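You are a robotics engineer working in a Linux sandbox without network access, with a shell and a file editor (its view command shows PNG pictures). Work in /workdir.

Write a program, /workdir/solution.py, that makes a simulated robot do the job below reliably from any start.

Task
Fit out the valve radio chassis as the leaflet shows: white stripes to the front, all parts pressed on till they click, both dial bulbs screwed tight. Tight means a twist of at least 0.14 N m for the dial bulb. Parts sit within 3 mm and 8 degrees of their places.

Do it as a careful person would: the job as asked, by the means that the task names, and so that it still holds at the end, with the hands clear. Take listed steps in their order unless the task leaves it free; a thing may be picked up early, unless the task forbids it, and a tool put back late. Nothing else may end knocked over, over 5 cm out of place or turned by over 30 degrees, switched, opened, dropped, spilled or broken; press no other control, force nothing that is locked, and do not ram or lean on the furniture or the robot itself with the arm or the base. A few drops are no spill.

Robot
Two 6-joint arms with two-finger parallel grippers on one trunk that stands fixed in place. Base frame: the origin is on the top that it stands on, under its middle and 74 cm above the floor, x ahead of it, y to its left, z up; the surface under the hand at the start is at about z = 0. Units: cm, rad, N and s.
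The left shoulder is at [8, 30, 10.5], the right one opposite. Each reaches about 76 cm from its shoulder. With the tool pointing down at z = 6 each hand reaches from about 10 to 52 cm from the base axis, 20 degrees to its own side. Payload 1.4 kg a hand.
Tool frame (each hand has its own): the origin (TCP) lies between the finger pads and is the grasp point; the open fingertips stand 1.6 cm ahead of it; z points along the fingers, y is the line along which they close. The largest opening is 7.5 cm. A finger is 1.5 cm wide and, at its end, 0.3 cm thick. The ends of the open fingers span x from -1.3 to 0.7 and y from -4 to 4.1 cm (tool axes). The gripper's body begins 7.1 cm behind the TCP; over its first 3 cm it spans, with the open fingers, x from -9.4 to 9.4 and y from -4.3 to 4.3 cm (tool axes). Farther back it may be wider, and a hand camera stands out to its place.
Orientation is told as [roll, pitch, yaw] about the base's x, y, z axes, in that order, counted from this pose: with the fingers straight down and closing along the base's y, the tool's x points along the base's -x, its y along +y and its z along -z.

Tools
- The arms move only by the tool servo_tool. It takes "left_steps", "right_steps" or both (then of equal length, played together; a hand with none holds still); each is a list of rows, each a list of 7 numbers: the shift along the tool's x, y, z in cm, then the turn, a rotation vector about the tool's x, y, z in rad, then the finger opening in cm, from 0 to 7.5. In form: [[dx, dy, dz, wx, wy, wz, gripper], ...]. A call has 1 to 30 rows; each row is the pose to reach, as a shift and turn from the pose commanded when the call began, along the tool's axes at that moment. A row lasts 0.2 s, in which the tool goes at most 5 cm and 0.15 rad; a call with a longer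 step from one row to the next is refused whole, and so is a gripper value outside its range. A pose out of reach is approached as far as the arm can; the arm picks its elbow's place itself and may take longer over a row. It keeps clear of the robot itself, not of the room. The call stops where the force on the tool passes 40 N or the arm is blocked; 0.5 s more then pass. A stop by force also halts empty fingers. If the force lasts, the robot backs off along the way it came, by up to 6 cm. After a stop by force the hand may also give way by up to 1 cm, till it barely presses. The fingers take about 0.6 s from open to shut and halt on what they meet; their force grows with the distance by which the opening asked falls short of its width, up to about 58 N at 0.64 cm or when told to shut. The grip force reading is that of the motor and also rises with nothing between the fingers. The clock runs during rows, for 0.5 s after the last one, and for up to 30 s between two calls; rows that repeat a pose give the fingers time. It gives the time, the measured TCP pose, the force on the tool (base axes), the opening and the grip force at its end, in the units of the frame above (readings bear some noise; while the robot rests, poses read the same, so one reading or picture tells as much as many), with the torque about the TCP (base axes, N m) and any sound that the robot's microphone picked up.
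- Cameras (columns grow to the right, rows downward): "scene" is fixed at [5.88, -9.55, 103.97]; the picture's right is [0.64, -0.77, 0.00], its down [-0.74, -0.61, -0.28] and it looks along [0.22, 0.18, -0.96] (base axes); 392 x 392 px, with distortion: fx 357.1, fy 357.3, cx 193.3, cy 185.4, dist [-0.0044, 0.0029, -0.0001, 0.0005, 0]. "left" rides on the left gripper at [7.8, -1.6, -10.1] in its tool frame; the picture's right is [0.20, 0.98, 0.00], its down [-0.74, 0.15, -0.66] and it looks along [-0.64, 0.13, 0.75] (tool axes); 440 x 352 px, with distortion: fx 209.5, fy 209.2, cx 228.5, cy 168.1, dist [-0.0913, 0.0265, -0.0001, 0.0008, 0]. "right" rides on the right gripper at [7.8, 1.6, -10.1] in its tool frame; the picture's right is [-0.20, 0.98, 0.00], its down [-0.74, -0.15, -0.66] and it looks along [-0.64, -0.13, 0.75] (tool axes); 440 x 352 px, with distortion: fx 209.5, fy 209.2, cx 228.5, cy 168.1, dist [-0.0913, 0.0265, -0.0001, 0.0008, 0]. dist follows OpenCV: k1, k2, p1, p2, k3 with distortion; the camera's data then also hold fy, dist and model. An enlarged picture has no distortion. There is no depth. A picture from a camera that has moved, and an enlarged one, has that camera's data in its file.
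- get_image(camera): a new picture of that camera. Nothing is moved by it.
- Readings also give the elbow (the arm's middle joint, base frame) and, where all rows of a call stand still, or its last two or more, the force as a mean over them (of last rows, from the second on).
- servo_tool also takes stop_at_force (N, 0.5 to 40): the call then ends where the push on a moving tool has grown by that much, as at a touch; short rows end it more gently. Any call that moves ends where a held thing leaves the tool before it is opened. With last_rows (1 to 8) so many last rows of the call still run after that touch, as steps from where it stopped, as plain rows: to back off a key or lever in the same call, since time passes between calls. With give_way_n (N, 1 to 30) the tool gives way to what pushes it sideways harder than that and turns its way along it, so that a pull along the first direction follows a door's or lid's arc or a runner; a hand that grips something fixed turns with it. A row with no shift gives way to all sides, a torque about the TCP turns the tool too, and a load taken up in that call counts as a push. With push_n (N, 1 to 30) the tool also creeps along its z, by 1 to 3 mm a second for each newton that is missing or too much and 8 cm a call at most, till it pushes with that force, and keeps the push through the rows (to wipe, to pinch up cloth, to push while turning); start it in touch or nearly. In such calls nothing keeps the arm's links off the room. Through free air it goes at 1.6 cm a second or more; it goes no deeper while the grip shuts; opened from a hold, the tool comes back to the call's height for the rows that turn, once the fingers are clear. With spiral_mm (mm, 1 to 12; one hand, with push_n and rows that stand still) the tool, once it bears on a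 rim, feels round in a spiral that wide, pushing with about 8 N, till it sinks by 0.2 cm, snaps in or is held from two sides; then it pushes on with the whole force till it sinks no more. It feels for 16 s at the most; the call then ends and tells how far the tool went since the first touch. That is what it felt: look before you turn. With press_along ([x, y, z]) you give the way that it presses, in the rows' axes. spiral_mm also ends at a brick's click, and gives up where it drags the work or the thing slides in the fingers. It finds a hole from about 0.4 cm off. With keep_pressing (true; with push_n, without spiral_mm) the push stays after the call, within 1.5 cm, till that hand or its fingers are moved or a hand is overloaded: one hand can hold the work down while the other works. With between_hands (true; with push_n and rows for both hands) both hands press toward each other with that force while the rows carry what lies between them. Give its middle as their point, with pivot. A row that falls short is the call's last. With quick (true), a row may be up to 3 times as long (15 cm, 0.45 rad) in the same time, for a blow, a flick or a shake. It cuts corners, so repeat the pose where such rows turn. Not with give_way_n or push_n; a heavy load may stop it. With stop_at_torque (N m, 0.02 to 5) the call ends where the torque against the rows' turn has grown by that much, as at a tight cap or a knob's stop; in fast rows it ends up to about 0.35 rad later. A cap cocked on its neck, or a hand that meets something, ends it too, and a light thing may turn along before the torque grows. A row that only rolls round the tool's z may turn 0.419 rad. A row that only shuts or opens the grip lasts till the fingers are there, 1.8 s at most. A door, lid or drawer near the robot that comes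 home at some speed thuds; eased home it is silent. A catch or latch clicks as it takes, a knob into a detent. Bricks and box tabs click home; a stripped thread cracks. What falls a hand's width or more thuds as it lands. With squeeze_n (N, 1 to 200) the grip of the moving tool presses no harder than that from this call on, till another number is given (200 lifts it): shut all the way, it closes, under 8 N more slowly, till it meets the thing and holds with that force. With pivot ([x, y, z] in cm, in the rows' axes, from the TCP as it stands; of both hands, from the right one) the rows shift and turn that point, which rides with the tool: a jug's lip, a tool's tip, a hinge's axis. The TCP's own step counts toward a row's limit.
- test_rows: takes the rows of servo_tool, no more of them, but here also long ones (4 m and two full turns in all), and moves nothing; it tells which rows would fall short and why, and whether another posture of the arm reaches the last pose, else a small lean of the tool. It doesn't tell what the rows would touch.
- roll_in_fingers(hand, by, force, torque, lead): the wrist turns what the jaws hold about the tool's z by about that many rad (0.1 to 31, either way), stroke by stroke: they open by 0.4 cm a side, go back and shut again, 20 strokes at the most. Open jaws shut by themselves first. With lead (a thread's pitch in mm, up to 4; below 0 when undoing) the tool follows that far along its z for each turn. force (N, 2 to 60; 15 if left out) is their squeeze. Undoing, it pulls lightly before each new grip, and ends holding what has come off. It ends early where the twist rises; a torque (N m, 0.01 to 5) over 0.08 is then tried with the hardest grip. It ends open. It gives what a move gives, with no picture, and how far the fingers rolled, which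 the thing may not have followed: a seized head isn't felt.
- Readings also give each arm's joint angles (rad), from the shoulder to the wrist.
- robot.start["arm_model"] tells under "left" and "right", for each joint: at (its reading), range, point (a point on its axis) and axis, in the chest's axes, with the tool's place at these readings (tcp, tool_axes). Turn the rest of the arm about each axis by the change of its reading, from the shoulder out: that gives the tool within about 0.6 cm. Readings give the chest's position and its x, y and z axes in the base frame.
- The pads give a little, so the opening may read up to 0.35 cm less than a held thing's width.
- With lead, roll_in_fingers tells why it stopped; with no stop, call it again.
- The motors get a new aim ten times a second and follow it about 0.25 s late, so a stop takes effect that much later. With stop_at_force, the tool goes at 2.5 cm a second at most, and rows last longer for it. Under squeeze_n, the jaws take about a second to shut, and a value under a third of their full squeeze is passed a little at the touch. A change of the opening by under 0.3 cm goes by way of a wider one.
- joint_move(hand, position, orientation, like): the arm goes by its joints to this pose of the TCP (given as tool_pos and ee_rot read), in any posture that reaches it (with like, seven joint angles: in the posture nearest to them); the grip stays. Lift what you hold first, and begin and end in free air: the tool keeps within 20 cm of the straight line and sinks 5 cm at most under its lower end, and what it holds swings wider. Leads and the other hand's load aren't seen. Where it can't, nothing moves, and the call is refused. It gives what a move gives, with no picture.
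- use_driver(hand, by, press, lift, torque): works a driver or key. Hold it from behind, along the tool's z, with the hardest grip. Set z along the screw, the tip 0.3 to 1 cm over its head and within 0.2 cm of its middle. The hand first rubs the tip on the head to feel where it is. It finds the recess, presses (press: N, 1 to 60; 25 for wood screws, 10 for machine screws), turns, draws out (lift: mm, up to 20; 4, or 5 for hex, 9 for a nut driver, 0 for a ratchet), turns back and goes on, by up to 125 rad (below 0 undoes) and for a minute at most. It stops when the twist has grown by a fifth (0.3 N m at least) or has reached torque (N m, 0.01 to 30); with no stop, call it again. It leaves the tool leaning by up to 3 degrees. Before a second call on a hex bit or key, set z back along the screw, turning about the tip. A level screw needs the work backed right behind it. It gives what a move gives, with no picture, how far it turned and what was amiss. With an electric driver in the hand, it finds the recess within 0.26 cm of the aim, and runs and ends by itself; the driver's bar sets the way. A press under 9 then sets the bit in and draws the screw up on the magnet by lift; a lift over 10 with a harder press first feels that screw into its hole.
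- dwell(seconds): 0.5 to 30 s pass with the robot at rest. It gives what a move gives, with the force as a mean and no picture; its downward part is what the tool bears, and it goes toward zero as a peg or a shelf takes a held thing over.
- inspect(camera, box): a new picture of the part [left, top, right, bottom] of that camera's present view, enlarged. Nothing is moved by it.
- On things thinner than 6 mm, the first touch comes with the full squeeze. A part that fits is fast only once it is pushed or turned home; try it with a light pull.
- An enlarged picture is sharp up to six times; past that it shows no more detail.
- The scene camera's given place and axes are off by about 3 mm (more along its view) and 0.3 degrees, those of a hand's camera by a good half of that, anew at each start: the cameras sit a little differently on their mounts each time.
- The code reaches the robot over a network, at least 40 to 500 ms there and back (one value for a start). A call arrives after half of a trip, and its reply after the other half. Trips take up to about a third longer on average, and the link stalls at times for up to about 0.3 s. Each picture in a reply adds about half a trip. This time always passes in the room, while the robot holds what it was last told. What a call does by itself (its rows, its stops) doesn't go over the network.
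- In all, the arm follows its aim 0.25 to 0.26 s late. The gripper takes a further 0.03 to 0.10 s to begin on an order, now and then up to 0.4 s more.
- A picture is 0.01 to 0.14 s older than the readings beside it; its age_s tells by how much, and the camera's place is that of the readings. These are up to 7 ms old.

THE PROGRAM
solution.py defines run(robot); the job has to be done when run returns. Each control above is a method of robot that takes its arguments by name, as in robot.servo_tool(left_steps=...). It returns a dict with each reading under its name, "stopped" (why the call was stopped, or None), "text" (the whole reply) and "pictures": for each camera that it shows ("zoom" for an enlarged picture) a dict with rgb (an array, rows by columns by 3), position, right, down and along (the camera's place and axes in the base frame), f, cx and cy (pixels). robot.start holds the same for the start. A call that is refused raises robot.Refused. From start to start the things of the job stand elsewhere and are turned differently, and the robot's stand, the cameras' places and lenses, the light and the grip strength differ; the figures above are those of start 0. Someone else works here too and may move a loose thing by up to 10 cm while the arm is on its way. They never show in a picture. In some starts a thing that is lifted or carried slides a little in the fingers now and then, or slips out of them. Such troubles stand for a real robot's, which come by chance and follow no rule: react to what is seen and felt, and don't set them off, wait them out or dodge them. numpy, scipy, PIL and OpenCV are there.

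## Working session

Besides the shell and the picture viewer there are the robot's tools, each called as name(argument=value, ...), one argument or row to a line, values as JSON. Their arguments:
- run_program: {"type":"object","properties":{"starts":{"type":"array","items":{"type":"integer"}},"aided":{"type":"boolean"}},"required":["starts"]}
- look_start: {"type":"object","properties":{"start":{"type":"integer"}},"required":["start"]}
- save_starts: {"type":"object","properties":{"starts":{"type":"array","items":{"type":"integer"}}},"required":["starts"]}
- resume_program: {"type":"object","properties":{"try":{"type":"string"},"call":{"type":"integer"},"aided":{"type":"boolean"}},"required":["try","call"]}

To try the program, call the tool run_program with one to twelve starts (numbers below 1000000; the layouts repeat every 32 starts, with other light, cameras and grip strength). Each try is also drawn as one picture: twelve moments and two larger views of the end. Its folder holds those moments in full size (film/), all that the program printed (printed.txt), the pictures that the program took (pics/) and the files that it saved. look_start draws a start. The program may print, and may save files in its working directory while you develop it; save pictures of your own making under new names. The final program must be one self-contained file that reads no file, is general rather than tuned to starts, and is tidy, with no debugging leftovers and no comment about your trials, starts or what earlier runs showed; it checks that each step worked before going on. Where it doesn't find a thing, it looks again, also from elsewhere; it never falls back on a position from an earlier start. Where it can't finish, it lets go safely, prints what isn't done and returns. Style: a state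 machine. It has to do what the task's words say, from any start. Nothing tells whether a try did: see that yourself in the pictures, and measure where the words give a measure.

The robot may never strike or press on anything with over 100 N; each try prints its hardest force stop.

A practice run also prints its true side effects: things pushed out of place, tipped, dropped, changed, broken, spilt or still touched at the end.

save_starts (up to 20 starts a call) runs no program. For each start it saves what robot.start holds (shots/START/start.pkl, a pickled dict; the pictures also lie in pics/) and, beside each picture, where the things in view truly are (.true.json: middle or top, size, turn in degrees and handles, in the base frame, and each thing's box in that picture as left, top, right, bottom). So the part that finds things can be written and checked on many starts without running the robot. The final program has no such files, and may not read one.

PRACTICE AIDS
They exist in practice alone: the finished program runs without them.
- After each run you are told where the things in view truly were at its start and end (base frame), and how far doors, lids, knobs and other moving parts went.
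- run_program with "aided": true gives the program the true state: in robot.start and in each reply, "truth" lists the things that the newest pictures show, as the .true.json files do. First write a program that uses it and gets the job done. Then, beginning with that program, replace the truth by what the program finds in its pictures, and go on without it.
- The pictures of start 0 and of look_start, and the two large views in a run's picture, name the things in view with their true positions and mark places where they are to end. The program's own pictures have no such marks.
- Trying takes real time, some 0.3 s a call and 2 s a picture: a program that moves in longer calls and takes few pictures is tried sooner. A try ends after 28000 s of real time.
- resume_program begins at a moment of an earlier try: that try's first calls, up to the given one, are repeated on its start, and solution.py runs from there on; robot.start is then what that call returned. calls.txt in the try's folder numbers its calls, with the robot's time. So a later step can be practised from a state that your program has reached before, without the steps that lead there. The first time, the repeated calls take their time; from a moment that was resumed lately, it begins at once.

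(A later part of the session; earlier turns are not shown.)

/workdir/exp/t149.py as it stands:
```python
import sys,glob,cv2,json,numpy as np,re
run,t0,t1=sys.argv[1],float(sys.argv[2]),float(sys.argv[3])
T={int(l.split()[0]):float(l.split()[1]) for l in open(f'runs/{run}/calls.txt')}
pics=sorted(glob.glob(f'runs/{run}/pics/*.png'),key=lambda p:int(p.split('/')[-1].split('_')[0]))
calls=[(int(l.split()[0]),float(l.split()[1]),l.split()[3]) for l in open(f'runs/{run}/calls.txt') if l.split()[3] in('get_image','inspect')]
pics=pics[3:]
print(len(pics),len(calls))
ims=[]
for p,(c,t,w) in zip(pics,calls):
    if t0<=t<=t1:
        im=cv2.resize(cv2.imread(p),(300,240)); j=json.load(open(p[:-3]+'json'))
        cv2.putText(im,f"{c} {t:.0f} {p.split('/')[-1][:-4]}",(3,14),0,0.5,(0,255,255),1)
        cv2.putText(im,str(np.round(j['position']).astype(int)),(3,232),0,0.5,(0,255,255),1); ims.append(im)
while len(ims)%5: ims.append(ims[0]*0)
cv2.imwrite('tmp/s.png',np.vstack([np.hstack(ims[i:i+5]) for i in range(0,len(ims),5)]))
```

```bash
cd /workdir && cat src/h_*.py | head -c 29000
```

```text
# ---------------------------------------------------------------- the job
class State(Enum):
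    (FIND_CHASSIS, CALIBRATE, SURVEY, SEARCH, CHOOSE, INSPECT, PLAN, APPROACH, GRIP, CARRY, SET_DOWN, INSERT, PRESS, RELEASE,
     SCREW, CHECK, RECOVER, PUT_BY, REVIEW, FINISH, DONE) = range(21)


MOST_TRIES, MOST_MISHAPS, AWKWARD = 12, 60, 12
BULB_PINCH, BULB_SQUEEZE, BULB_TIGHT = 1.1, 45, 0.15
PUSH_STEP = 2.7


class Task:
    """One place on the chassis that has to be filled."""

    def __init__(self, kind, place):
        self.kind, self.place, self.tries, self.presses, self.part = kind, place, 0, 0, None
        self.tight = self.done = False


def upward(points):
    return np.c_[points, np.tile(EZ, (len(points), 1))]


class Fitter:
    """The state machine. Each state is the method of its name, and returns the state that comes next."""

    def __init__(self, robot):
        self.robot, self.bench = robot, Bench()
        self.arms = [Arm(robot, side) for side in ("left", "right")]
        self.tasks = [Task(kind, place) for step in STEPS for kind, place in step]
        self.arm, self.views, self.mishaps, self.lost_at = self.arms[0], [], 0, None
        self.task = self.part = self.course = self.grip_number = self.origin = None
        self.hold = self.first_hold = self.held_width = None
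        self.goal = self.plank = self.posture = None
        self.setbacks = 0
        self.seated = self.in_the_way = self.reviewed = False

    def run(self):
        state = State.FIND_CHASSIS
        while state is not State.DONE:
            try:
                state = getattr(self, state.name.lower())()
            except (Mishap, self.robot.Refused) as mishap:
                print(f"{state.name.lower()}: {mishap}")
                self.mishaps += 1
                state = State.DONE if state is State.FINISH else State.RECOVER if self.mishaps < MOST_MISHAPS + 5 else State.FINISH
        for task in self.tasks:
            if not task.done:
                print(f"Not done: the {task.kind.name} at {task.place[:2]} on the chassis.")

    # getting about
    def other(self, arm):
        return self.arms[arm is self.arms[0]]

    def room(self, arm, skip=None):
        other = self.other(arm)
        return Room(self.bench.bulk(skip) + other.bulk(other.parking))

    def plan_for(self, part, seat):
        return Plan(part, seat, self.bench, {arm: self.room(arm, part) for arm in self.arms})

    def travel(self, arm, goal, room, load=NO_LOAD):
        """Moves an arm along a clear way; tells whether there was one."""
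        way = route(arm, room, goal, arm.width, load)
        if way is not None:
            self.arm = arm
            arm.follow(*way)
            if not arm.aim_known or np.abs(arm.aim - arm.joints).max() > 0.028:
                arm.renew_aim()
        return way is not None

    def park(self, arm):
        other = self.other(arm)
        return arm.parked() or self.travel(arm, arm.parking, Room(self.bench.bulk() + other.bulk(other.joints)))

    def go(self, arm, goal):
        return self.park(self.other(arm)) and self.travel(arm, goal, self.room(arm))

    def look_out(self, arms, spots, needs, near, skip=None):
        """Takes a camera to where it best shows the spots that need looking at. Tells how well it shows each."""
        offers, solids = [], self.bench.solids(skip)
        for arm in arms:
            ease = arm.novelty * (1 if self.other(arm).parked() else 0.6)
            ease = ease / (1 + 0.1 * np.linalg.norm((arm.lookouts - arm.joints) * JOINT_COSTS, axis=1))
            worth = np.concatenate([arm.sight(q, spots, near) @ needs for q in np.array_split(arm.lookouts, 1 + len(spots) // 80)])
            best = np.argsort(-worth * ease)[:300]
            best = best[arm.clearance(self.room(arm), arm.lookouts[best], 7.5).min(1) > 1.6][:10 + 1500 // len(spots)]
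            eyes = (arm.hand(arm.lookouts[best]) @ CAMERA_MOUNT[arm.side])[:, :3, 3]
            for k, eye, seen in zip(best, eyes, arm.sight(arm.lookouts[best], spots, near)):
                seen[seen > 0] *= ~solids.hide(eye, spots[seen > 0, :3] + 0.2 * spots[seen > 0, 3:6])
                offers.append((seen @ needs * ease[k], arm, arm.lookouts[k], seen))
        for _, arm, q, seen in sorted(offers, key=lambda offer: -offer[0])[:6]:
            arm.novelty *= 1 - 0.8 * kinship(arm.lookouts, q, 0.7)
            if self.go(arm, q):
                return seen
        raise Mishap("no way to a place to look from")

    def come_down(self, q, opening):
        """Lowers the open hand around a thing, and stops if it lands on something."""
        arm = self.arm
        rungs = way_out(arm, self.room(arm), q, opening)[0][::-1]
        arm.follow(rungs[:1], 0.4, opening, rest=1)
        arm.settle(arm.hand(rungs[0]), within=0.15, tries=2)
        if arm.miss(rungs[0], arm.hand()[:3, 3])[0] > 0.8:
            raise Mishap("the hand doesn't get over the thing")
        halts = sorted({0, *range(max(len(rungs) - 4, 0), len(rungs))})
        for first, last in zip(halts, halts[1:]):
            arm.glide(dense(rungs[first:last + 1], 0.018), 0.22)
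            if arm.hand()[2, 3] > arm.hand(rungs[last])[2, 3] + 0.9:
                raise Mishap("the hand met something on its way down")
        arm.settle(arm.hand(q), tries=3, free=False)
        if arm.hand()[2, 3] > arm.hand(q)[2, 3] + 0.4:
            raise Mishap("the hand doesn't get all the way down")

    def rise(self, count):
        """Raises the hand by a few rungs, if the robot lets it."""
        rungs = ladder(self.arm, self.arm.joints, np.zeros(3))[:count + 1]
        if self.arm.barred_on(rungs) is None:
            self.arm.follow(rungs, 0.2)

    def let_go(self, opening):
        """Opens the hand a little, raises it clear and opens it wide."""
        arm = self.arm
        arm.follow([arm.joints], 0.2)
        arm.grip(opening)
        self.hold = None
        rungs = way_out(arm, self.room(arm), arm.joints, opening)[0]
        if arm.barred_on(rungs) is None:
            arm.glide(dense(rungs, 0.01), 0.22)
        elif not self.park(arm):
            raise Mishap("the hand can't be raised")
        arm.grip(7.5)
        if not arm.aim_known:
            arm.renew_aim()

    # seeing
    def take_in(self, shape, fit, T, view, blockers, own=np.zeros((6, 6))):
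        """Shares out between a thing's pose and the hand's what a picture shows them to be off. Gives the thing's pose."""
        arm = self.arm
        if fit.surprise > 3:
            arm.distrust(min(0.01 * fit.surprise ** 2, 0.5))
        fit = fit_shape(shape, fit.T, [view], arm.uncertainty(T[:3, 3]) + own, (3, 2), blockers, T)
        T = arm.learn(fit, T, own)
        arm.aimed(view)
        return T

    def balance_colours(self):
        """Sets each camera's gains by as much of the mat as is known to lie open."""
        for arm in self.arms:
            arm.gain[:] = white_balance([view for owner, view in self.views if owner is arm], self.bench)
        for _, view in self.views:
            view.shades = None

    def blockers(self, skip=None, chassis=True):
        if self.hold is not None:
            self.part.T = self.arm.hand() @ self.hold
        return self.bench.solids(skip, chassis)

    def sight_chassis(self, view, reach=40):
        """Learns from the chassis in a picture where the hand truly is; tells whether it was seen."""
        T, blockers = self.bench.chassis, self.blockers(chassis=False)
        fit = search_shape(CHASSIS, [T], view, 3 * self.arm.uncertainty(T[:3, 3]), reach, blockers, T)
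        fit.surprise *= np.sqrt(3)
        seen = fit.score > 0.3 and fit.count > 100 and fit.surprise < 30 * fit.score - 5
        if seen:
            self.take_in(CHASSIS, fit, T, view, blockers)
        return seen

    def follow_chassis(self):
        """Looks whether the chassis has been moved, and with it what is fitted; tells whether it was seen."""
        view, old = self.arm.look(), self.bench.chassis
        if self.sight_chassis(view, 50):
            return True
        guesses = [old @ pose(rot_z(turn), place) for place in grid(-10, 10, -10, 10, 5) for turn in (-0.2, -0.07, 0.07, 0.2)]
        own, blockers = spread((9, 9, 0.01), (0.001, 0.001, 0.3)), self.part.kind.shape.solids.at(self.part.T)
        fit = search_shape(CHASSIS, guesses, view, own + self.arm.uncertainty(old[:3, 3]), 35, blockers, level=DECK, tries=8)
        if fit.score > 0.3 and fit.merit() > 3.7 and fit.count > 60:
            self.bench.chassis = self.take_in(CHASSIS, fit, old, view, blockers, own)
            for part in self.bench.parts:
                part.T = self.bench.chassis @ inv(old) @ part.T if part.fitted else part.T
        return self.bench.chassis is not old

    def sight_thing(self, thing, view, own, reach, guess=None, least=0.0):
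        """Finds a part or a plank near where it is thought to be, or near a guess; tells whether it was seen."""
        shape, blockers = thing.kind.shape, self.blockers(thing)
        prior = 2 * self.arm.uncertainty(thing.T[:3, 3]) + own
        pixels = min(reach * view.focal[0] / np.linalg.norm(thing.T[:3, 3] - view.camera[:3, 3]), 90)
        guesses = at_depths(thing.T if guess is None else guess, view)
        fit = search_shape(shape, guesses, view, prior, pixels, blockers, thing.T, tries=5, count=300)
        seen = fit.score > max(least, 0.22) and fit.count > 40 and fit.surprise < 7
        if seen:
            self.bench.shift(thing, self.take_in(shape, fit, thing.T, view, blockers, own))
        return seen

    def sight_resting(self, view, former, score):
        """Settles the pose of a part just found with such a score. It keeps its former height if the picture bears that out."""
        part, found = self.part, self.part.T
        rise, ray = part.middle()[2] - apply(former, part.kind.middle)[2], unit(part.middle() - view.camera[:3, 3])
        if abs(rise) < 1.2 and abs(abs(found[2, 2]) - abs(former[2, 2])) < 0.12:
            part.T = shifted(found, -rise * ray / min(ray[2], -0.5))
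            if self.sight_thing(part, view, resting(part.T, 1.0), 0.3, found, 0.88 * score):
                return True
            part.T = found
        return self.sight_thing(part, view, resting(found, 1.0), 0.3)

    def follow_planks(self, view):
        """Looks whether the planks in a picture have shifted."""
        own = spread((4, 4, 0.02), (0.002, 0.002, 0.15))
        for plank in (thing for thing in self.bench.furniture if thing.kind.top):
            shape, old, blockers, doubt = plank.kind.shape, plank.T, self.blockers(plank), self.arm.uncertainty(plank.T[:3, 3])
            stay = fit_shape(shape, old, [view], doubt + 0.01 * own, (8, 5, 3, 2), blockers, count=250)
            if stay.count > 40 and stay.score < 0.35:
                reach = min(7 * view.focal[0] / np.linalg.norm(old[:3, 3] - view.camera[:3, 3]), 70)
                guesses = old @ pose(rot_z(0.07 * np.arange(-4, 5)))
                fit = search_shape(shape, guesses, view, doubt + own, reach, blockers, old, BOARD_TOP, 4, 250)
                if fit.score > max(0.46, stay.score + 0.2) and fit.merit() > 5:
                    self.bench.shift(plank, self.take_in(shape, fit, old, view, blockers, own))

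    def refresh(self, view, point):
        """Corrects the places of the loose things about a point."""
        for thing in self.bench.things(self.part):
            if not thing.fitted and Room(placed(thing.kind.bulk, shifted(thing.T, 30 * EZ))).clearance(np.r_[point + 30 * EZ, 0], 12) < 11:
                prior = spread((0.6, 0.6, 0.02), (0.002, 0.002, 0.01 if thing in self.bench.furniture or thing.upright() else 0.1))
                fit = fit_shape(thing.kind.shape, thing.T, [view], prior, (9, 6, 4, 3, 2), self.blockers(thing), count=200)
                if fit.score > 0.25 and fit.count > 40:
                    self.bench.shift(thing, fit.T, self.part)

    def sight_load(self, view):
        """Sees how the part sits in the fingers, which may not be as it did."""
        kind, hand, blockers = self.part.kind, self.arm.hand(), self.blockers(self.part)
        T = hand @ self.first_hold
        about = lever(T[:3, 3] - hand[:3, 3])
        firm = about @ spread((0.15, 0.15, 0.15), (0.015, 0.03, 0.015), hand[:3, :3]) @ about.T + spread(0, (0, 0, 0.04), T[:3, :3])
        fit = fit_shape(kind.shape, hand @ self.hold, [view], firm, (10, 6, 4, 3, 2), blockers, T, 300)
        if fit.score < 0.3 or fit.surprise > 3.5:
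            guesses = [hand @ pose(rot_y(turn)) @ self.hold for turn in (0, -0.15, 0.15, -0.3, 0.3, -0.5, 0.5)]
            guesses += list(at_depths(guesses[0], view)[1:])
            slid = search_shape(kind.shape, guesses, view, 25 * firm, 60, blockers, T, tries=6, count=300)
            if slid.score > max(fit.score + 0.05, 0.2):
                fit, self.first_hold = slid, inv(hand) @ slid.T
        if fit.score > 0.15:
            self.hold = inv(hand) @ fit.T

    def sight_goal(self):
        """Looks at the held part and at where it is to go."""
        arm, kind = self.arm, self.part.kind
        if not self.holding():
            raise Mishap(f"the {kind.name} has slipped out")
        points = np.vstack([apply(arm.hand() @ self.hold, [(0, 0, -kind.tail), (0, 0, min(kind.top, 4))]), self.target()[:3, 3]])
        view = arm.look(points, 3.8 if self.seated else 6.5)
        if self.plank:
            seen = self.sight_thing(self.plank, view, spread((0.4, 0.4, 0.02), (0.002, 0.002, 0.015)), 1.5)
        elif self.seated:
            seen = self.sight_chassis(view) or self.follow_chassis()
        else:
            seen = self.target()[2, 3] < DECK or self.sight_chassis(view) or self.sight_chassis(arm.look())
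        self.sight_load(arm.aimed(view))
        if kind in BLOCKS and self.setbacks < 2 and pins_side(arm.hand() @ self.hold, view, self.blockers(self.part)) < 0:
            self.hold, self.first_hold, self.origin = (T @ BLOCK_FLIP for T in (self.hold, self.first_hold, self.origin))
            self.setbacks = 2
            raise Mishap(f"the {kind.name} is held the wrong way round")
        return seen

    def shown(self, arm, postures, part):
        """What share of a part its neighbours leave in the camera's sight from each posture."""
        points, solids = apply(part.T, part.kind.shape.spots[:, :3]), self.bench.solids(part)
        points[:, 2] = np.maximum(points[:, 2], part.middle()[2])
        return np.array([1 - solids.hide(eye, points).mean() for eye in (arm.hand(postures) @ CAMERA_MOUNT[arm.side])[:, :3, 3]])

    def forget_part(self, near):
        """The part is not where it was thought to be."""
        self.bench.parts.remove(self.part)
        if self.part.handled:
            self.bench.dropped.add(self.part.kind)
        self.part, self.hold, self.lost_at = None, None, near
        return State.SEARCH

    # moving what is held
    def holding(self):
        return self.hold is not None and abs(self.arm.width - self.held_width) < 0.8

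    def seat(self):
        return self.bench.chassis @ pose(p=self.task.place)

    def entered(self):
        """Whether the part stands in its seat the right way round, home or not."""
        kind, off = self.part.kind, difference(self.part.T, self.seat())
        askew = abs(np.sin(off[5] * kind.turns / 2)) > 0.1 and kind.turns < AZIMUTHS
        return np.hypot(*off[:2]) < 0.4 and np.hypot(*off[3:5]) < 0.15 and off[2] < kind.entry - 0.3 and not askew

    def base(self):
        return self.plank.T if self.plank else self.bench.chassis if self.seated else np.eye(4)

    def target(self, height=0.0):
        return shifted(self.base() @ self.goal, height * EZ)

    def height(self):
        """How far the held part is above its goal."""
        return (self.arm.hand() @ self.hold)[2, 3] - self.target()[2, 3]

    def draw_clear(self, hand):
        """Slides the gripped part away from an arm's foot, under whose edge it may be caught. Gives the shift."""
        arm, part, room = self.arm, self.part, self.room(self.arm, self.part)
        lengths = np.arange(8.0)
        shifts = circle(16)[:, None] * lengths[:, None]
        low, high = (moved_balls(shifted(part.T, shifts + z * EZ), part.kind.balls) for z in (0.5, 8.0))
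        from_feet = Room(OVER_PLATES).clearance(high, 3.0).min(-1)
        if from_feet[0, 0] > 0.6 or self.bench.plank_under(part.kind, part.T):
            return np.zeros(3)
        q, margins = arm.solve(shifted(hand, shifts + 0.3 * EZ))
        gaps = arm.clearance(room, q, arm.width).min(-1)
        free = (margins > 0) & (gaps > min(gaps[0, 0], 0.3) - 0.1) & (room.clearance(low).min(-1) > -0.2)
        worth = np.where(np.logical_and.accumulate(free, 1), from_feet - 0.1 * lengths, -np.inf)
        way, far = np.unravel_index(np.argmax(worth), worth.shape)
        if far:
            arm.glide(q[way, :far + 1], 0.1, rest=2)
        return shifts[way, far]

    def lower(self, height, speed=0.1, push=0.0):
        arm = self.arm
        path = arm.solve(blend(arm.hand(), self.target(height) @ inv(self.hold), np.linspace(0, 1, 7)))[0]
        arm.glide(path, speed, push, self.target()[:3, 3], rest=1)

    def align(self, height):
        arm, tip = self.arm, apply(self.target(height), -self.part.kind.tail * EZ)
        if arm.solve(self.target(height) @ inv(self.hold))[1] < -0.02:
            raise Mishap(f"the place for the {self.part.kind.name} is out of reach")
        self.lower(height)
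        arm.settle(self.target(height) @ inv(self.hold), tip, 0.05)
        if np.linalg.norm(apply(arm.hand() @ self.hold, -self.part.kind.tail * EZ)[:2] - tip[:2]) > 0.5:
            raise Mishap(f"the {self.part.kind.name} can't be brought over its place")

    def stir(self, height, radius):
        """Feels for the holes in a circle while pressing lightly."""
        phase = np.linspace(0, 4 * np.pi, 29)
        swell = np.minimum(np.minimum(phase, phase[::-1]) / 2, 1)
        turns = 0.4 * radius * swell * np.sin(1.5 * phase) * (self.part.kind.turns < AZIMUTHS)
        shifts = radius * swell[:, None] * rot_z(phase)[:, :, 0]
        path = self.arm.solve(self.target(height) @ pose(rot_z(turns), shifts) @ inv(self.hold))[0]
        self.arm.trace(path, 1.5, self.target()[:3, 3])

    def strokes(self, pinch):
        """The ways to turn a bulb, the best first: an arm and its tool's poses along one stroke."""
        turns, offers = np.arange(-2 * np.pi, 2 * np.pi, 0.1), []
        for arm in self.arms:
            for lean in (0, 0.25, -0.25, 0.5, -0.5):
                tools = pose(rot_z(-turns) @ rot_y(lean) @ TOOL_DOWN, pinch) @ pose(p=-1.15 * EZ)
                q, margin = arm.solve(tools)
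                gaps = arm.clearance(self.room(arm, self.part), q, 2.6)
                free = (margin > 0.04) & (gaps.min(-1) > 0.3) & (gaps[:, -1] > 1.1) & (gaps[:, TIP_BALLS:].min(-1) > 0.7)
                for run in np.split(np.arange(len(turns)), np.flatnonzero(np.diff(free)) + 1):
                    if free[run[0]] and len(run) > 5:
                        stroke = run[max(len(run) - 30, 0) // 2:][:30]
                        worth = np.log(len(stroke)) + 0.25 * (arm is self.arm) - 2.5 * abs(lean) - 0.3 * arm.shyness(q[stroke[0]])
                        offers.append((worth, arm, tools[stroke]))
        return [offer[1:] for offer in sorted(offers, key=lambda offer: -offer[0])]

    # the states
    def find_chassis(self):
        for arm in self.arms:
            self.park(arm)
        fit = seek_chassis(View(self.robot.get_image(camera="scene")["pictures"]["scene"]))
        spots = upward(grid(15, 40, -30, 55, 4, DECK))
        needs = np.ones(len(spots))
        for _ in range(8):
            if fit.score > 0.38 and fit.count > 150:
                self.bench.chassis = fit.T
                return State.CALIBRATE
            needs *= 1 - 0.8 * self.look_out(self.arms, spots, needs, 35)
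            fit = seek_chassis(self.arm.look())
        return State.FINISH

    def calibrate(self):
        spots, self.views = upward(apply(self.bench.chassis, grid(-8, 8, -14, 14, 4, SOCKET_TOP))), []
        for arm in self.arms:
            nears = [30, 20, 15]
            for _ in range(6):
                if nears:
                    self.look_out([arm], spots, np.ones(len(spots)), nears[0])
                    view = arm.look()
                    if self.sight_chassis(view, 70 if len(nears) == 3 else 50):
                        self.views.append((arm, view))
                        nears.pop(0)
            if len(nears) == 3:
                raise Mishap(f"the {arm.side} hand doesn't see the chassis")
        return State.SURVEY

    def survey(self):
        bench = self.bench
        spots = upward(bench.cells(3))
        needs = np.ones(len(spots))
        for _ in range(13):
            needs *= 1 - 0.85 * self.look_out(self.arms, spots, needs, 32)
            self.views.append((self.arm, self.arm.look()))
            self.sight_chassis(self.views[-1][1])
            self.views[-1][1].maps = None
        views = [view for _, view in self.views]
        self.balance_colours()
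        for kind in FURNITURE:
            bench.furniture.append(Thing(kind, seek_furniture(kind, views, bench)))
        self.balance_colours()
        seek_parts(views, bench)
        bench.surveyed, self.views = True, []
        return State.SEARCH

    def search(self):
        bench = self.bench
        spots = upward(bench.cells(3))
        needs = np.full(len(spots), 0.4)
        if self.lost_at is not None:
            needs = 0.01 + np.exp(-(np.linalg.norm(spots[:, :2] - self.lost_at[:2], axis=1) / 11) ** 2)
        for kind in filter(bench.missing, set(KINDS) - bench.dropped):
            holes = bench.holes_for(kind)
            for hole in holes[bench.free_for(kind, holes), :2, 3]:
                needs += 0.7 * np.exp(-(np.linalg.norm(spots[:, :2] - hole, axis=1) / 4) ** 2)
        for _ in range(12):
            if not any(map(bench.missing, KIT)):
                break
            needs *= 1 - 0.8 * self.look_out(self.arms, spots, needs, 24)
            view = self.arm.look()
            self.sight_chassis(view)
            self.follow_planks(view)
            seek_parts([view], bench, anywhere=True)
        else:
            bench.mistakes = []
        self.lost_at = None
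        return State.CHOOSE

    def choose(self):
        uncovered = [task.place[:2] for task in self.tasks if not task.done and task.kind is not CAN]
        for task in self.tasks:
            if not task.done and task.tries < MOST_TRIES and not (task.kind is CAN and task.place[:2] in uncovered):
                break
        else:
            return State.REVIEW
        if self.mishaps >= MOST_MISHAPS:
            return State.FINISH
        if task is not self.task:
            for arm in self.arms:
                arm.novelty[:], arm.troubles = 1, []
        self.task, self.part, self.in_the_way = task, task.part, False
        task.tries += 1
        if task.part:
            return State.SCREW
        loose = [part for part in self.bench.parts if part.kind is task.kind and not part.fitted]
        if not loose:
            task.tries += 3
            return State.SEARCH
        self.part = min(loose, key=lambda part: np.linalg.norm(part.middle() - self.seat()[:3, 3]) + 30 * part.snags - 50 * part.handled)
        return State.INSPECT

    def inspect(self):
        part, kind = self.part, self.part.kind
        spots = upward(part.ends() + kind.radius * EZ)
        if kind.stripe is not None and part.upright():
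            turned = part.T @ TURNS[::2]
            spots = np.c_[apply(turned, kind.stripe[1, :3])[:, 0], turned[:, :3, :3] @ kind.stripe[1, 3:]]
        needs, part.stripe_seen = np.ones(len(spots)), False
        for _ in range(6):
            if part.misses >= 2:
                self.bench.mistakes.append((kind, part.middle()))
                return self.forget_part(part.middle())
            needs *= 1 - 0.9 * np.minimum(2 * self.look_out(self.arms, spots, needs, 20, part), 1)
            arm, wide = self.arm, self.arm.look()
            self.sight_chassis(wide)
            self.follow_planks(wide)
            view, blockers = arm.look(part.ends(), kind.radius + 2.5), self.blockers(part)
            fit = locate(part, view, self.bench, arm.uncertainty(part.T[:3, 3]))
            if fit.score < 0.2:
                part.misses += 1
                continue
            former, part.T = part.T, levelled(kind, fit.T)
            if kind in BLOCKS:
                side = pins_side(part.T, view, blockers)
                part.T = part.T @ BLOCK_FLIP if side < 0 else part.T
                if not side and not (part.upright() and part.T[2, 3] > BOARD_TOP - 0.5):
                    part.misses += 0.5
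                    continue
            turn = stripe_turn(part, view, blockers) if kind.stripe is not None and part.upright() else None
            if turn is not None:
                part.T, part.stripe_seen = part.T @ pose(rot_z(turn)), True
            if self.sight_resting(view, former, fit.score):
                self.refresh(arm.aimed(wide), part.middle())
                if kind.stripe is None or part.stripe_seen or not part.upright():
                    break
        return State.PLAN

    def plan(self):
        part, seat, parts = self.part, None if self.in_the_way else self.seat(), self.bench.parts
        self.course = self.plan_for(part, seat)
        if self.course.cost > AWKWARD and not self.in_the_way:
            gaps = {other: np.linalg.norm(other.middle()[:2] - [part.middle()[:2], seat[:2, 3]], axis=1).min() for other in parts}
            near = [other for other in sorted(parts, key=gaps.get) if other is not part and not other.fitted and gaps[other] < 16]
            for other in near[:3]:
                parts.remove(other)
                freed = self.plan_for(part, seat)
                parts.append(other)
                eased = freed.cost < self.course.cost - 4 or len(self.course.starts.cost) < min(len(freed.starts.cost), 4)
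                if eased and self.plan_for(other, None).cost < AWKWARD:
                    self.part, self.in_the_way = other, True
                    return State.INSPECT
        return State.APPROACH

    def approach(self):
        part, grips = self.part, self.course.grips
        for arm, number in self.course.picks():
            q = arm.solve(part.T @ grips.tools[number])[0]
            rungs, room = way_out(arm, self.room(arm), q, grips.openings[number])
            rungs = ladder(arm, q, np.zeros(3))[len(rungs) - 1:][:5]
            shown = self.shown(arm, rungs, part)
            goals = (arm.solve(T @ grips.tools[number])[0] for T, _, _ in self.course.goals(arm, number)[:3])
            if room > -0.15 and shown.max() > 0.4 and self.park(self.other(arm)) and arm.allowed(q) and any(map(arm.allowed, goals)):
                if self.go(arm, rungs[np.argmax(shown - 0.08 * np.arange(len(rungs)))]):
                    break
            arm.troubles.append(q)
        else:
            self.task.tries += 0.5
            if self.course.cost < np.inf and self.task.tries < MOST_TRIES:
                return State.PLAN
            raise Mishap(f"no way to take hold of the {part.kind.name}")
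        self.grip_number, self.posture = number, q
        view = arm.look(part.ends(), part.kind.radius + 2.0)
        if not self.sight_thing(part, view, resting(part.T, 0.2), 2.0) or arm.solve(part.T @ grips.tools[number])[1] < -0.01:
            arm.troubles.append(q)
            return State.CHOOSE
        return State.GRIP

    def grip(self):
        arm, part, grips, number = self.arm, self.part, self.course.grips, self.grip_number
        self.come_down(arm.solve(part.T @ grips.tools[number])[0], grips.openings[number])
        low, lift = arm.hand(), part.kind.lift + 0.2
        arm.grip(0.0)
        self.origin, self.held_width = part.T, arm.width
        part.misses = part.misses + 1 if arm.width < 0.3 else 0
        if abs(arm.width + 0.12 - grips.widths[number]) > (0.45 if number < len(grips.exact) else 1.5):
            raise Mishap(f"the fingers don't have the {part.kind.name} as they should")
        # A part that went in without a click is pressed once more before it is drawn out again.
        once_more = self.task.presses % 2 and not self.in_the_way and self.entered()
        if once_more:
            turn = difference(part.T, self.seat())[5]
            self.seated, self.plank, self.goal = True, None, pose(rot_z(turn), self.task.place)
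        else:
            shift = self.draw_clear(low)
            low = shifted(low, shift)
            self.origin = part.T = shifted(part.T, shift)
            arm.glide(arm.solve(shifted(low, np.outer(np.linspace(0, lift, 6), EZ)))[0], 0.15, rest=1)
            if arm.hand()[2, 3] - low[2, 3] < 0.45:
                raise Mishap(f"the {part.kind.name} doesn't come up")
        hold = inv(low) @ part.T
        self.hold = self.first_hold = shifted(hold,
```

```bash
cd /workdir && cat src/h_*.py | tail -c +29001
```

```text
 -apply(hold, grips.pinches[number])[1] * EY)
        self.setbacks, arm.snapped, part.handled = 0, False, True
        return State.PRESS if once_more else State.CARRY

    def carry(self):
        arm, kind = self.arm, self.part.kind
        room, load = self.room(arm, self.part), moved_balls(self.hold, kind.balls)
        goals = self.course.goals(arm, self.grip_number) if self.setbacks < 2 and self.task.tries < MOST_TRIES else []
        back = [(self.origin, False, self.bench.plank_under(kind, self.origin))]
        for T, self.seated, self.plank in chain(goals, back, self.course.refuges(arm, self.grip_number)):
            self.goal = inv(self.base()) @ T
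            heights = (kind.rise if self.seated else kind.tail) + np.array([1.2, 0.8, 0.4])
            q, margins = arm.solve(shifted(T, np.outer(np.r_[heights, 0], EZ)) @ inv(self.hold))
            above, self.posture = q[np.argmax(margins > min(0.01, margins[2] - 1e-6))], q[-1]
            if margins[2:].min() > -0.005 and arm.allowed(q[-1]) and self.travel(arm, above, room, load):
                return State.INSERT if self.seated or self.plank else State.SET_DOWN
            arm.troubles.append(self.posture)
        raise Mishap(f"no way to carry the {kind.name}")

    def set_down(self):
        if not self.plank:
            if not self.sight_goal() and self.setbacks < 2:
                raise Mishap(f"the place for the {self.part.kind.name} doesn't show")
            self.align(0.5)
        for depth in (0.3, 0.7, 1.1, 1.5, 1.9):
            self.lower(-depth, 0.06)
            if self.height() > 0.3 - depth:
                break
        return State.RELEASE

    def insert(self):
        arm, kind = self.arm, self.part.kind
        rise, entry = (kind.rise, kind.entry) if self.seated else (kind.tail, kind.tail)
        if not self.sight_goal():
            raise Mishap(f"the place for the {kind.name} doesn't show")
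        if rise > entry + 1:
            self.align(rise + 0.3)
            self.sight_goal()
            self.align(rise + 0.3)
        for radius in (0.18, 0.35, 0.5):
            self.align(entry + 0.25)
            self.sight_goal()
            self.align(entry + 0.25)
            self.lower(entry - 0.65, 0.04, 1.5)
            caught = entry - (0.16 if kind is BULB else 0.3)
            if self.height() > caught or kind is BULB:
                self.stir(entry - 0.65, radius)
            if self.height() < caught or arm.snapped:
                return State.PRESS if self.seated and kind is not BULB else State.RELEASE if self.seated else State.SET_DOWN
        raise Mishap(f"the {kind.name} doesn't go in")

    def press(self):
        arm = self.arm
        self.task.presses += 1
        for push in np.arange(PUSH_STEP, self.part.kind.push + 1, PUSH_STEP):
            if not arm.snapped:
                q = arm.solve(self.target(max(self.height() - 0.4, -0.2)) @ inv(self.hold))[0]
                arm.follow([q + arm.give(q, self.target()[:3, 3], push)], 0.2, rest=2)
        return State.RELEASE

    def release(self):
        part = self.part
        part.T = self.target(max(self.height(), 0) if self.seated and not self.arm.snapped else 0)
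        if self.seated and part.kind is BULB:
            self.task.part, part.fitted = part, True
        elif self.seated and self.arm.snapped and self.height() < 0.4:
            self.task.done = part.fitted = True
        self.let_go(self.held_width + FINGER_PLAY)
        return State.CHECK if self.seated and part.kind is not BULB else State.CHOOSE

    def screw(self):
        seat = self.seat()
        for arm, tools in self.strokes(seat[:3, 3] + BULB_PINCH * EZ)[:8]:
            self.posture, end = arm.solve(tools[[0, -1]])[0]
            if self.park(self.other(arm)) and arm.allowed(self.posture) and arm.allowed(end):
                if self.go(arm, way_out(arm, self.room(arm), self.posture, 2.6)[0][-1]):
                    break
        else:
            raise Mishap("no room to turn the dial bulb")
        view = arm.look(self.part.ends(), 4.5)
        self.sight_chassis(view)
        if not self.sits(view, 0.7):
            self.task.part, self.task.tight, self.part.fitted = None, False, False
            return State.CHOOSE
        self.come_down(arm.solve(tools[0])[0], 2.6)
        task, twists = self.task, [0.05]
        for _ in range(int(260 / len(tools)) + 4):
            arm.grip(0.0, BULB_SQUEEZE)
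            if not 1.1 < arm.width < 1.52:
                raise Mishap("the fingers don't have the dial bulb as they should")
            # Should the fingers slide off during a stroke, the next one is a short one that tests the twist.
            was_tight, task.tight = task.tight, True
            stroke = tools[:10] if was_tight else tools
            arm.glide(arm.solve(stroke)[0], 0.95, 2.0, seat[:3, 3], rest=1)
            task.tight = arm.twist > np.median(twists) + BULB_TIGHT
            if was_tight and task.tight:
                task.done, self.part.T = True, shifted(seat, -0.2 * EZ)
                self.let_go(2.6)
                return State.CHOOSE
            if task.tight:
                arm.follow([arm.joints], 0.2)
            else:
                twists.append(arm.twist)
            arm.grip(2.6)
            arm.glide(arm.solve(stroke[::-1])[0], 1.0)
            arm.settle(tools[0], within=0.1, tries=2)
        raise Mishap("the dial bulb doesn't get tight")

    def sits(self, view, within):
        """Whether a picture shows the part on its seat, no higher than so much."""
        part, seat = self.part, self.seat()
        fit = fit_shape(part.kind.shape, part.T, [view], spread((0.05, 0.05, 0.3), 0.03), (8, 5, 3, 2), self.blockers(part), count=300)
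        return fit.score > 0.15 and fit.T[2, 3] - seat[2, 3] < within

    def check(self):
        if not self.task.done:
            view = self.arm.look(self.part.ends(), 4.5)
            self.sight_chassis(view)
            self.task.done = self.part.fitted = bool(self.arm.snapped and self.sits(view, 0.3))
        if not self.task.done:
            self.arm.troubles.append(self.posture)
        return State.CHOOSE

    def recover(self):
        arm = self.arm
        if not self.bench.surveyed:
            self.bench.furniture = []
            return State.FIND_CHASSIS
        if self.posture is not None:
            arm.troubles.append(self.posture)
        if self.part is not None:
            self.part.snags += 1
        arm.play([arm.aim] * 2)
        if self.holding():
            self.setbacks += 1
            if self.seated and arm.snapped:
                return State.RELEASE
            if self.setbacks > 4:
                return State.PUT_BY
            self.rise(2)
            return State.CARRY
        dropped = self.hold is not None
        if arm.opening < 7.4:
            self.let_go(max(arm.width + 0.6, min(self.held_width or 0, 4)))
        elif not arm.aim_known:
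            self.rise(3)
            arm.renew_aim()
        if dropped:
            return self.forget_part(arm.hand()[:3, 3])
        return State.CHOOSE

    def put_by(self):
        """Lowers a part that can't be carried anywhere onto what is under it."""
        arm = self.arm
        for _ in range(40):
            lower = shifted(arm.hand(), -0.8 * EZ)
            arm.glide(arm.solve(blend(arm.hand(), lower, np.linspace(0, 1, 3)))[0], 0.1, rest=1)
            if arm.hand()[2, 3] > lower[2, 3] + 0.5:
                break
        self.part.T = arm.hand() @ self.hold
        self.bench.dropped.add(self.part.kind)
        self.let_go(self.held_width + FINGER_PLAY)
        return State.CHOOSE

    def review(self):
        """Gives what is left undone another go, now that the bench is emptier."""
        if self.reviewed:
            return State.FINISH
        self.reviewed, self.task = True, None
        for task in self.tasks:
            task.tries = MOST_TRIES // 2
        return State.CHOOSE

    def finish(self):
        if self.holding():
            self.put_by()
        elif self.arm.opening < 7.4:
            self.let_go(max(self.arm.width + 0.6, 2.6))
        for arm in sorted(self.arms, key=lambda arm: arm is not self.arm):
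            self.park(arm)
        return State.DONE


def run(robot):
    Fitter(robot).run()
```

View /workdir/runs/040_start101/film.png

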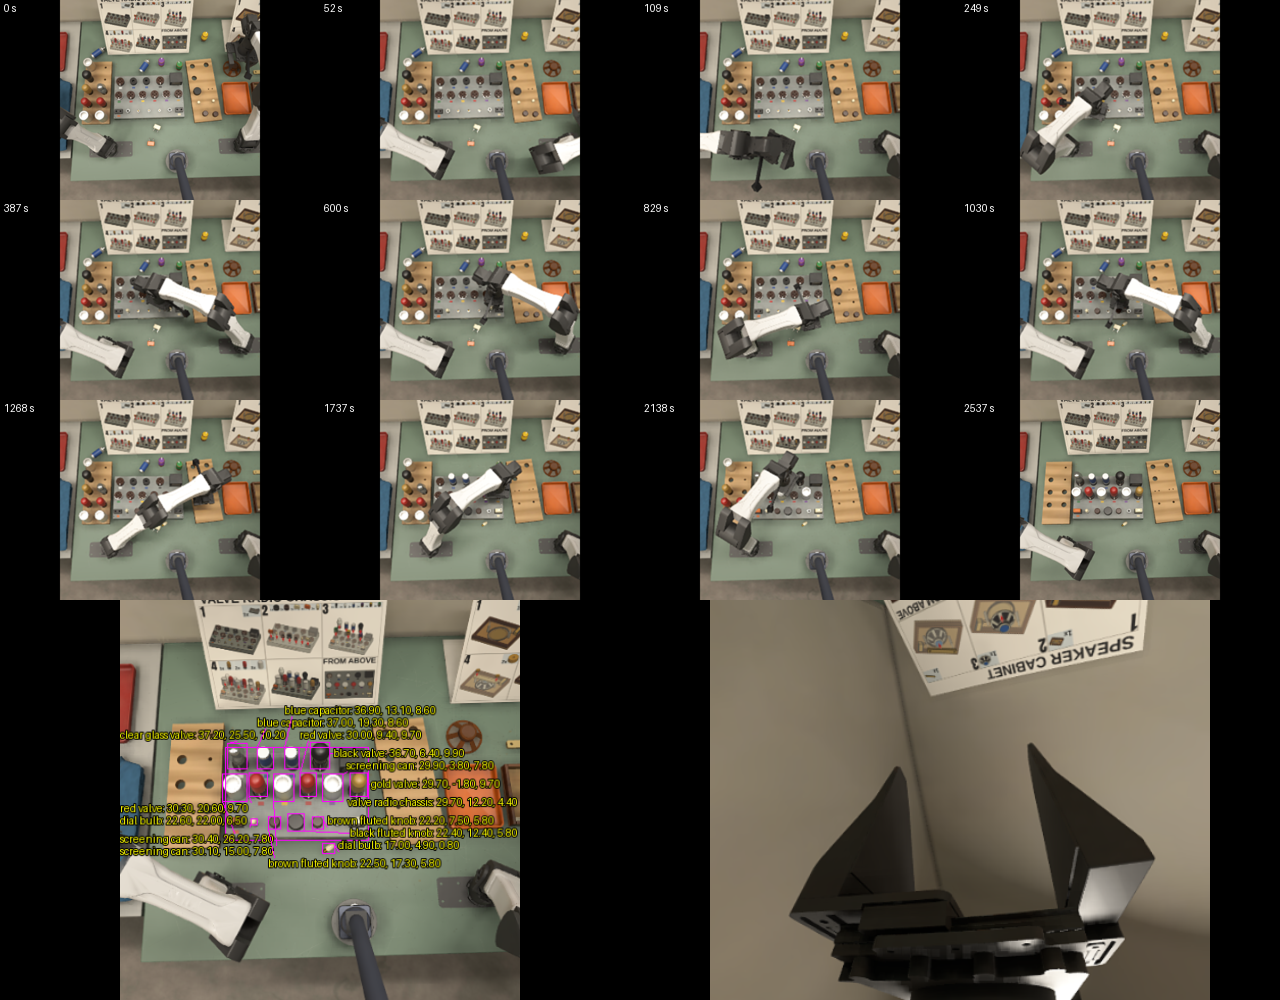

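View /workdir/runs/040_start103/film.png

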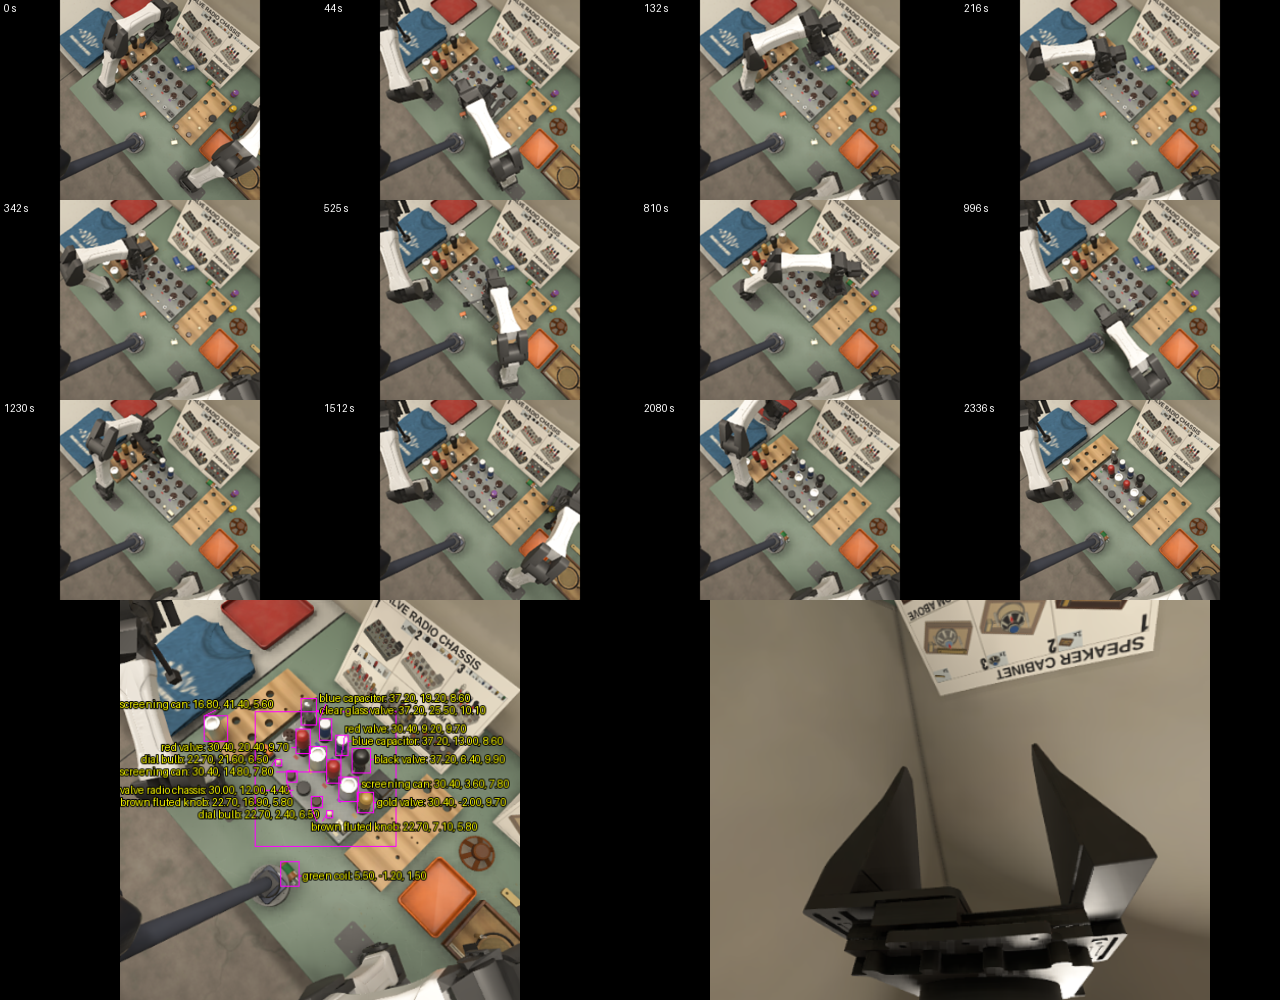

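```bash
cd /workdir && python exp/t149.py 040_start101 335 520 && cp tmp/s.png tmp/s1.png; python exp/t149.py 040_start101 520 640 && cp tmp/s.png tmp/s2.png; grep -n "BULB\b" src/[a-g]_*.py | head -20; grep -n -A22 "^def chassis\|^CHASSIS" src/c_models.py | head -70
```

```text
239 239
239 239
src/c_models.py:293:CAN, BULB = can("screening can"), bulb("dial bulb", (218, 202, 160))
src/c_models.py:296:STEPS = [[(BULB, (FRONT_ROW, 9.6, 6.0)), (BULB, (FRONT_ROW, -9.6, 6.0)),
src/c_models.py:310:USUAL = {**{kind: (*kind.holes, []) for kind in (RED_VALVE, GOLD_VALVE, BLACK_VALVE, CLEAR_VALVE, BULB)},
26:def chassis_model():
27-    s, bulk = Shape(), [block_at((-10.5, -16.5, 0), (10.5, 16.5, DECK)), block_at((4.9, -16.0, 0), (10.0, -10.0, 8.85))]
28-    s.box((-10.37, -16.4, 0), (10.37, 16.4, DECK), None, 0.25, foot=False)
29-    s.box((5.04, -15.83, DECK), (9.76, -10.15, TRANSFORMER_TOP), CHARCOAL, 0.5, foot=False)
30-    labels = [(4.35, 13.5, (200, 200, 195)), (4.35, 7.2, (62, 85, 135)), (4.35, 1.0, (62, 85, 135)), (4.35, -5.6, (70, 70, 66)),
31-              (-2.45, 14.0, (70, 130, 80)), (-2.45, 8.4, (180, 70, 62)), (-2.45, 2.8, (200, 160, 55)),
32-              (-2.45, -2.8, (180, 70, 62)), (-2.45, -8.4, (115, 75, 135)), (-2.45, -14.0, (175, 135, 70)),
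33-              (-9.25, 14.0, (205, 115, 70)), (-9.25, -14.0, (220, 205, 160))]
34-    for x, y, colour in labels:
35-        s.label(x, y, DECK, 0.9, 1.4, colour, PLATE, 1.5)
36-    sockets = [(BACK_ROW, 13.5, False), (BACK_ROW, -5.6, False)] + [(MIDDLE_ROW, 14 - 5.6 * k, k % 2 == 0) for k in range(6)]
37-    for x, y, ringed in sockets:
38-        r, z = 1.74 if ringed else 1.89, SOCKET_TOP
39-        if ringed:
40-            s.lathe(x, y, [(1.95, DECK, None, None), (1.95, 5.07, None, None)], 0.5)
41-        s.lathe(x, y, [(r, 5.07 if ringed else DECK, BAKELITE, False), (r, z, BAKELITE, False)])
42-        for dx, dy in PINS:
43-            s.disc(x + dx, y + dy, z, 0.29, BLACK, BAKELITE, 0.5)
44-        s.patch([(x - r, y - 0.17, z), (x - 1.09, y - 0.17, z), (x - 1.09, y + 0.17, z), (x - r, y + 0.17, z)],
45-                WHITE, BAKELITE, sides=(0, 1, 2))
46-        bulk.append(post_at(x, y, 1.9, DECK, z))
47-    for y in (7.2, 1.0):
48-        s.lathe(BACK_ROW, y, [(1.67, DECK, CHARCOAL, False), (1.67, SOCKET_TOP, CHARCOAL, False)])
--
65:CHASSIS, CHASSIS_BULK = chassis_model()
66-
67-
68-class Furniture:
69-    """Something that stands by the chassis, about at `usual`. `top` is the half size and height of a flat top."""
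70-
71-    def __init__(self, name, shape, bulk, usual, top=None):
72-        self.name, self.shape, self.bulk, self.usual, self.top = name, shape.done(), bulk, pose(p=usual), top
73-
74-
75-def add_ground(s, length, width, z, colour):
76-    """Spots just inside the edge of an oblong top, and on the mat just outside it."""
77-    edge = circle(32) / np.abs(circle(32)).max(1, keepdims=True)
78-    s.tint(edge * (length - 0.6, width - 0.6, 0) + z * EZ, EZ, colour)
79-    s.tint(edge * (length + 1.0, width + 1.0, 0), EZ, MAT)
80-
81-
82-def plank(name, usual, holes):
83-    s = Shape()
84-    s.box((-15.88, -6.62, 0), (15.88, 6.62, BOARD_TOP - 0.04), WOOD)
85-    for radius, places in holes.items():
86-        for x, y in places:
87-            s.disc(x, y, BOARD_TOP, radius, CHARCOAL, WOOD)
```

View /workdir/tmp/s1.png

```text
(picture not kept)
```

View /workdir/tmp/s2.png

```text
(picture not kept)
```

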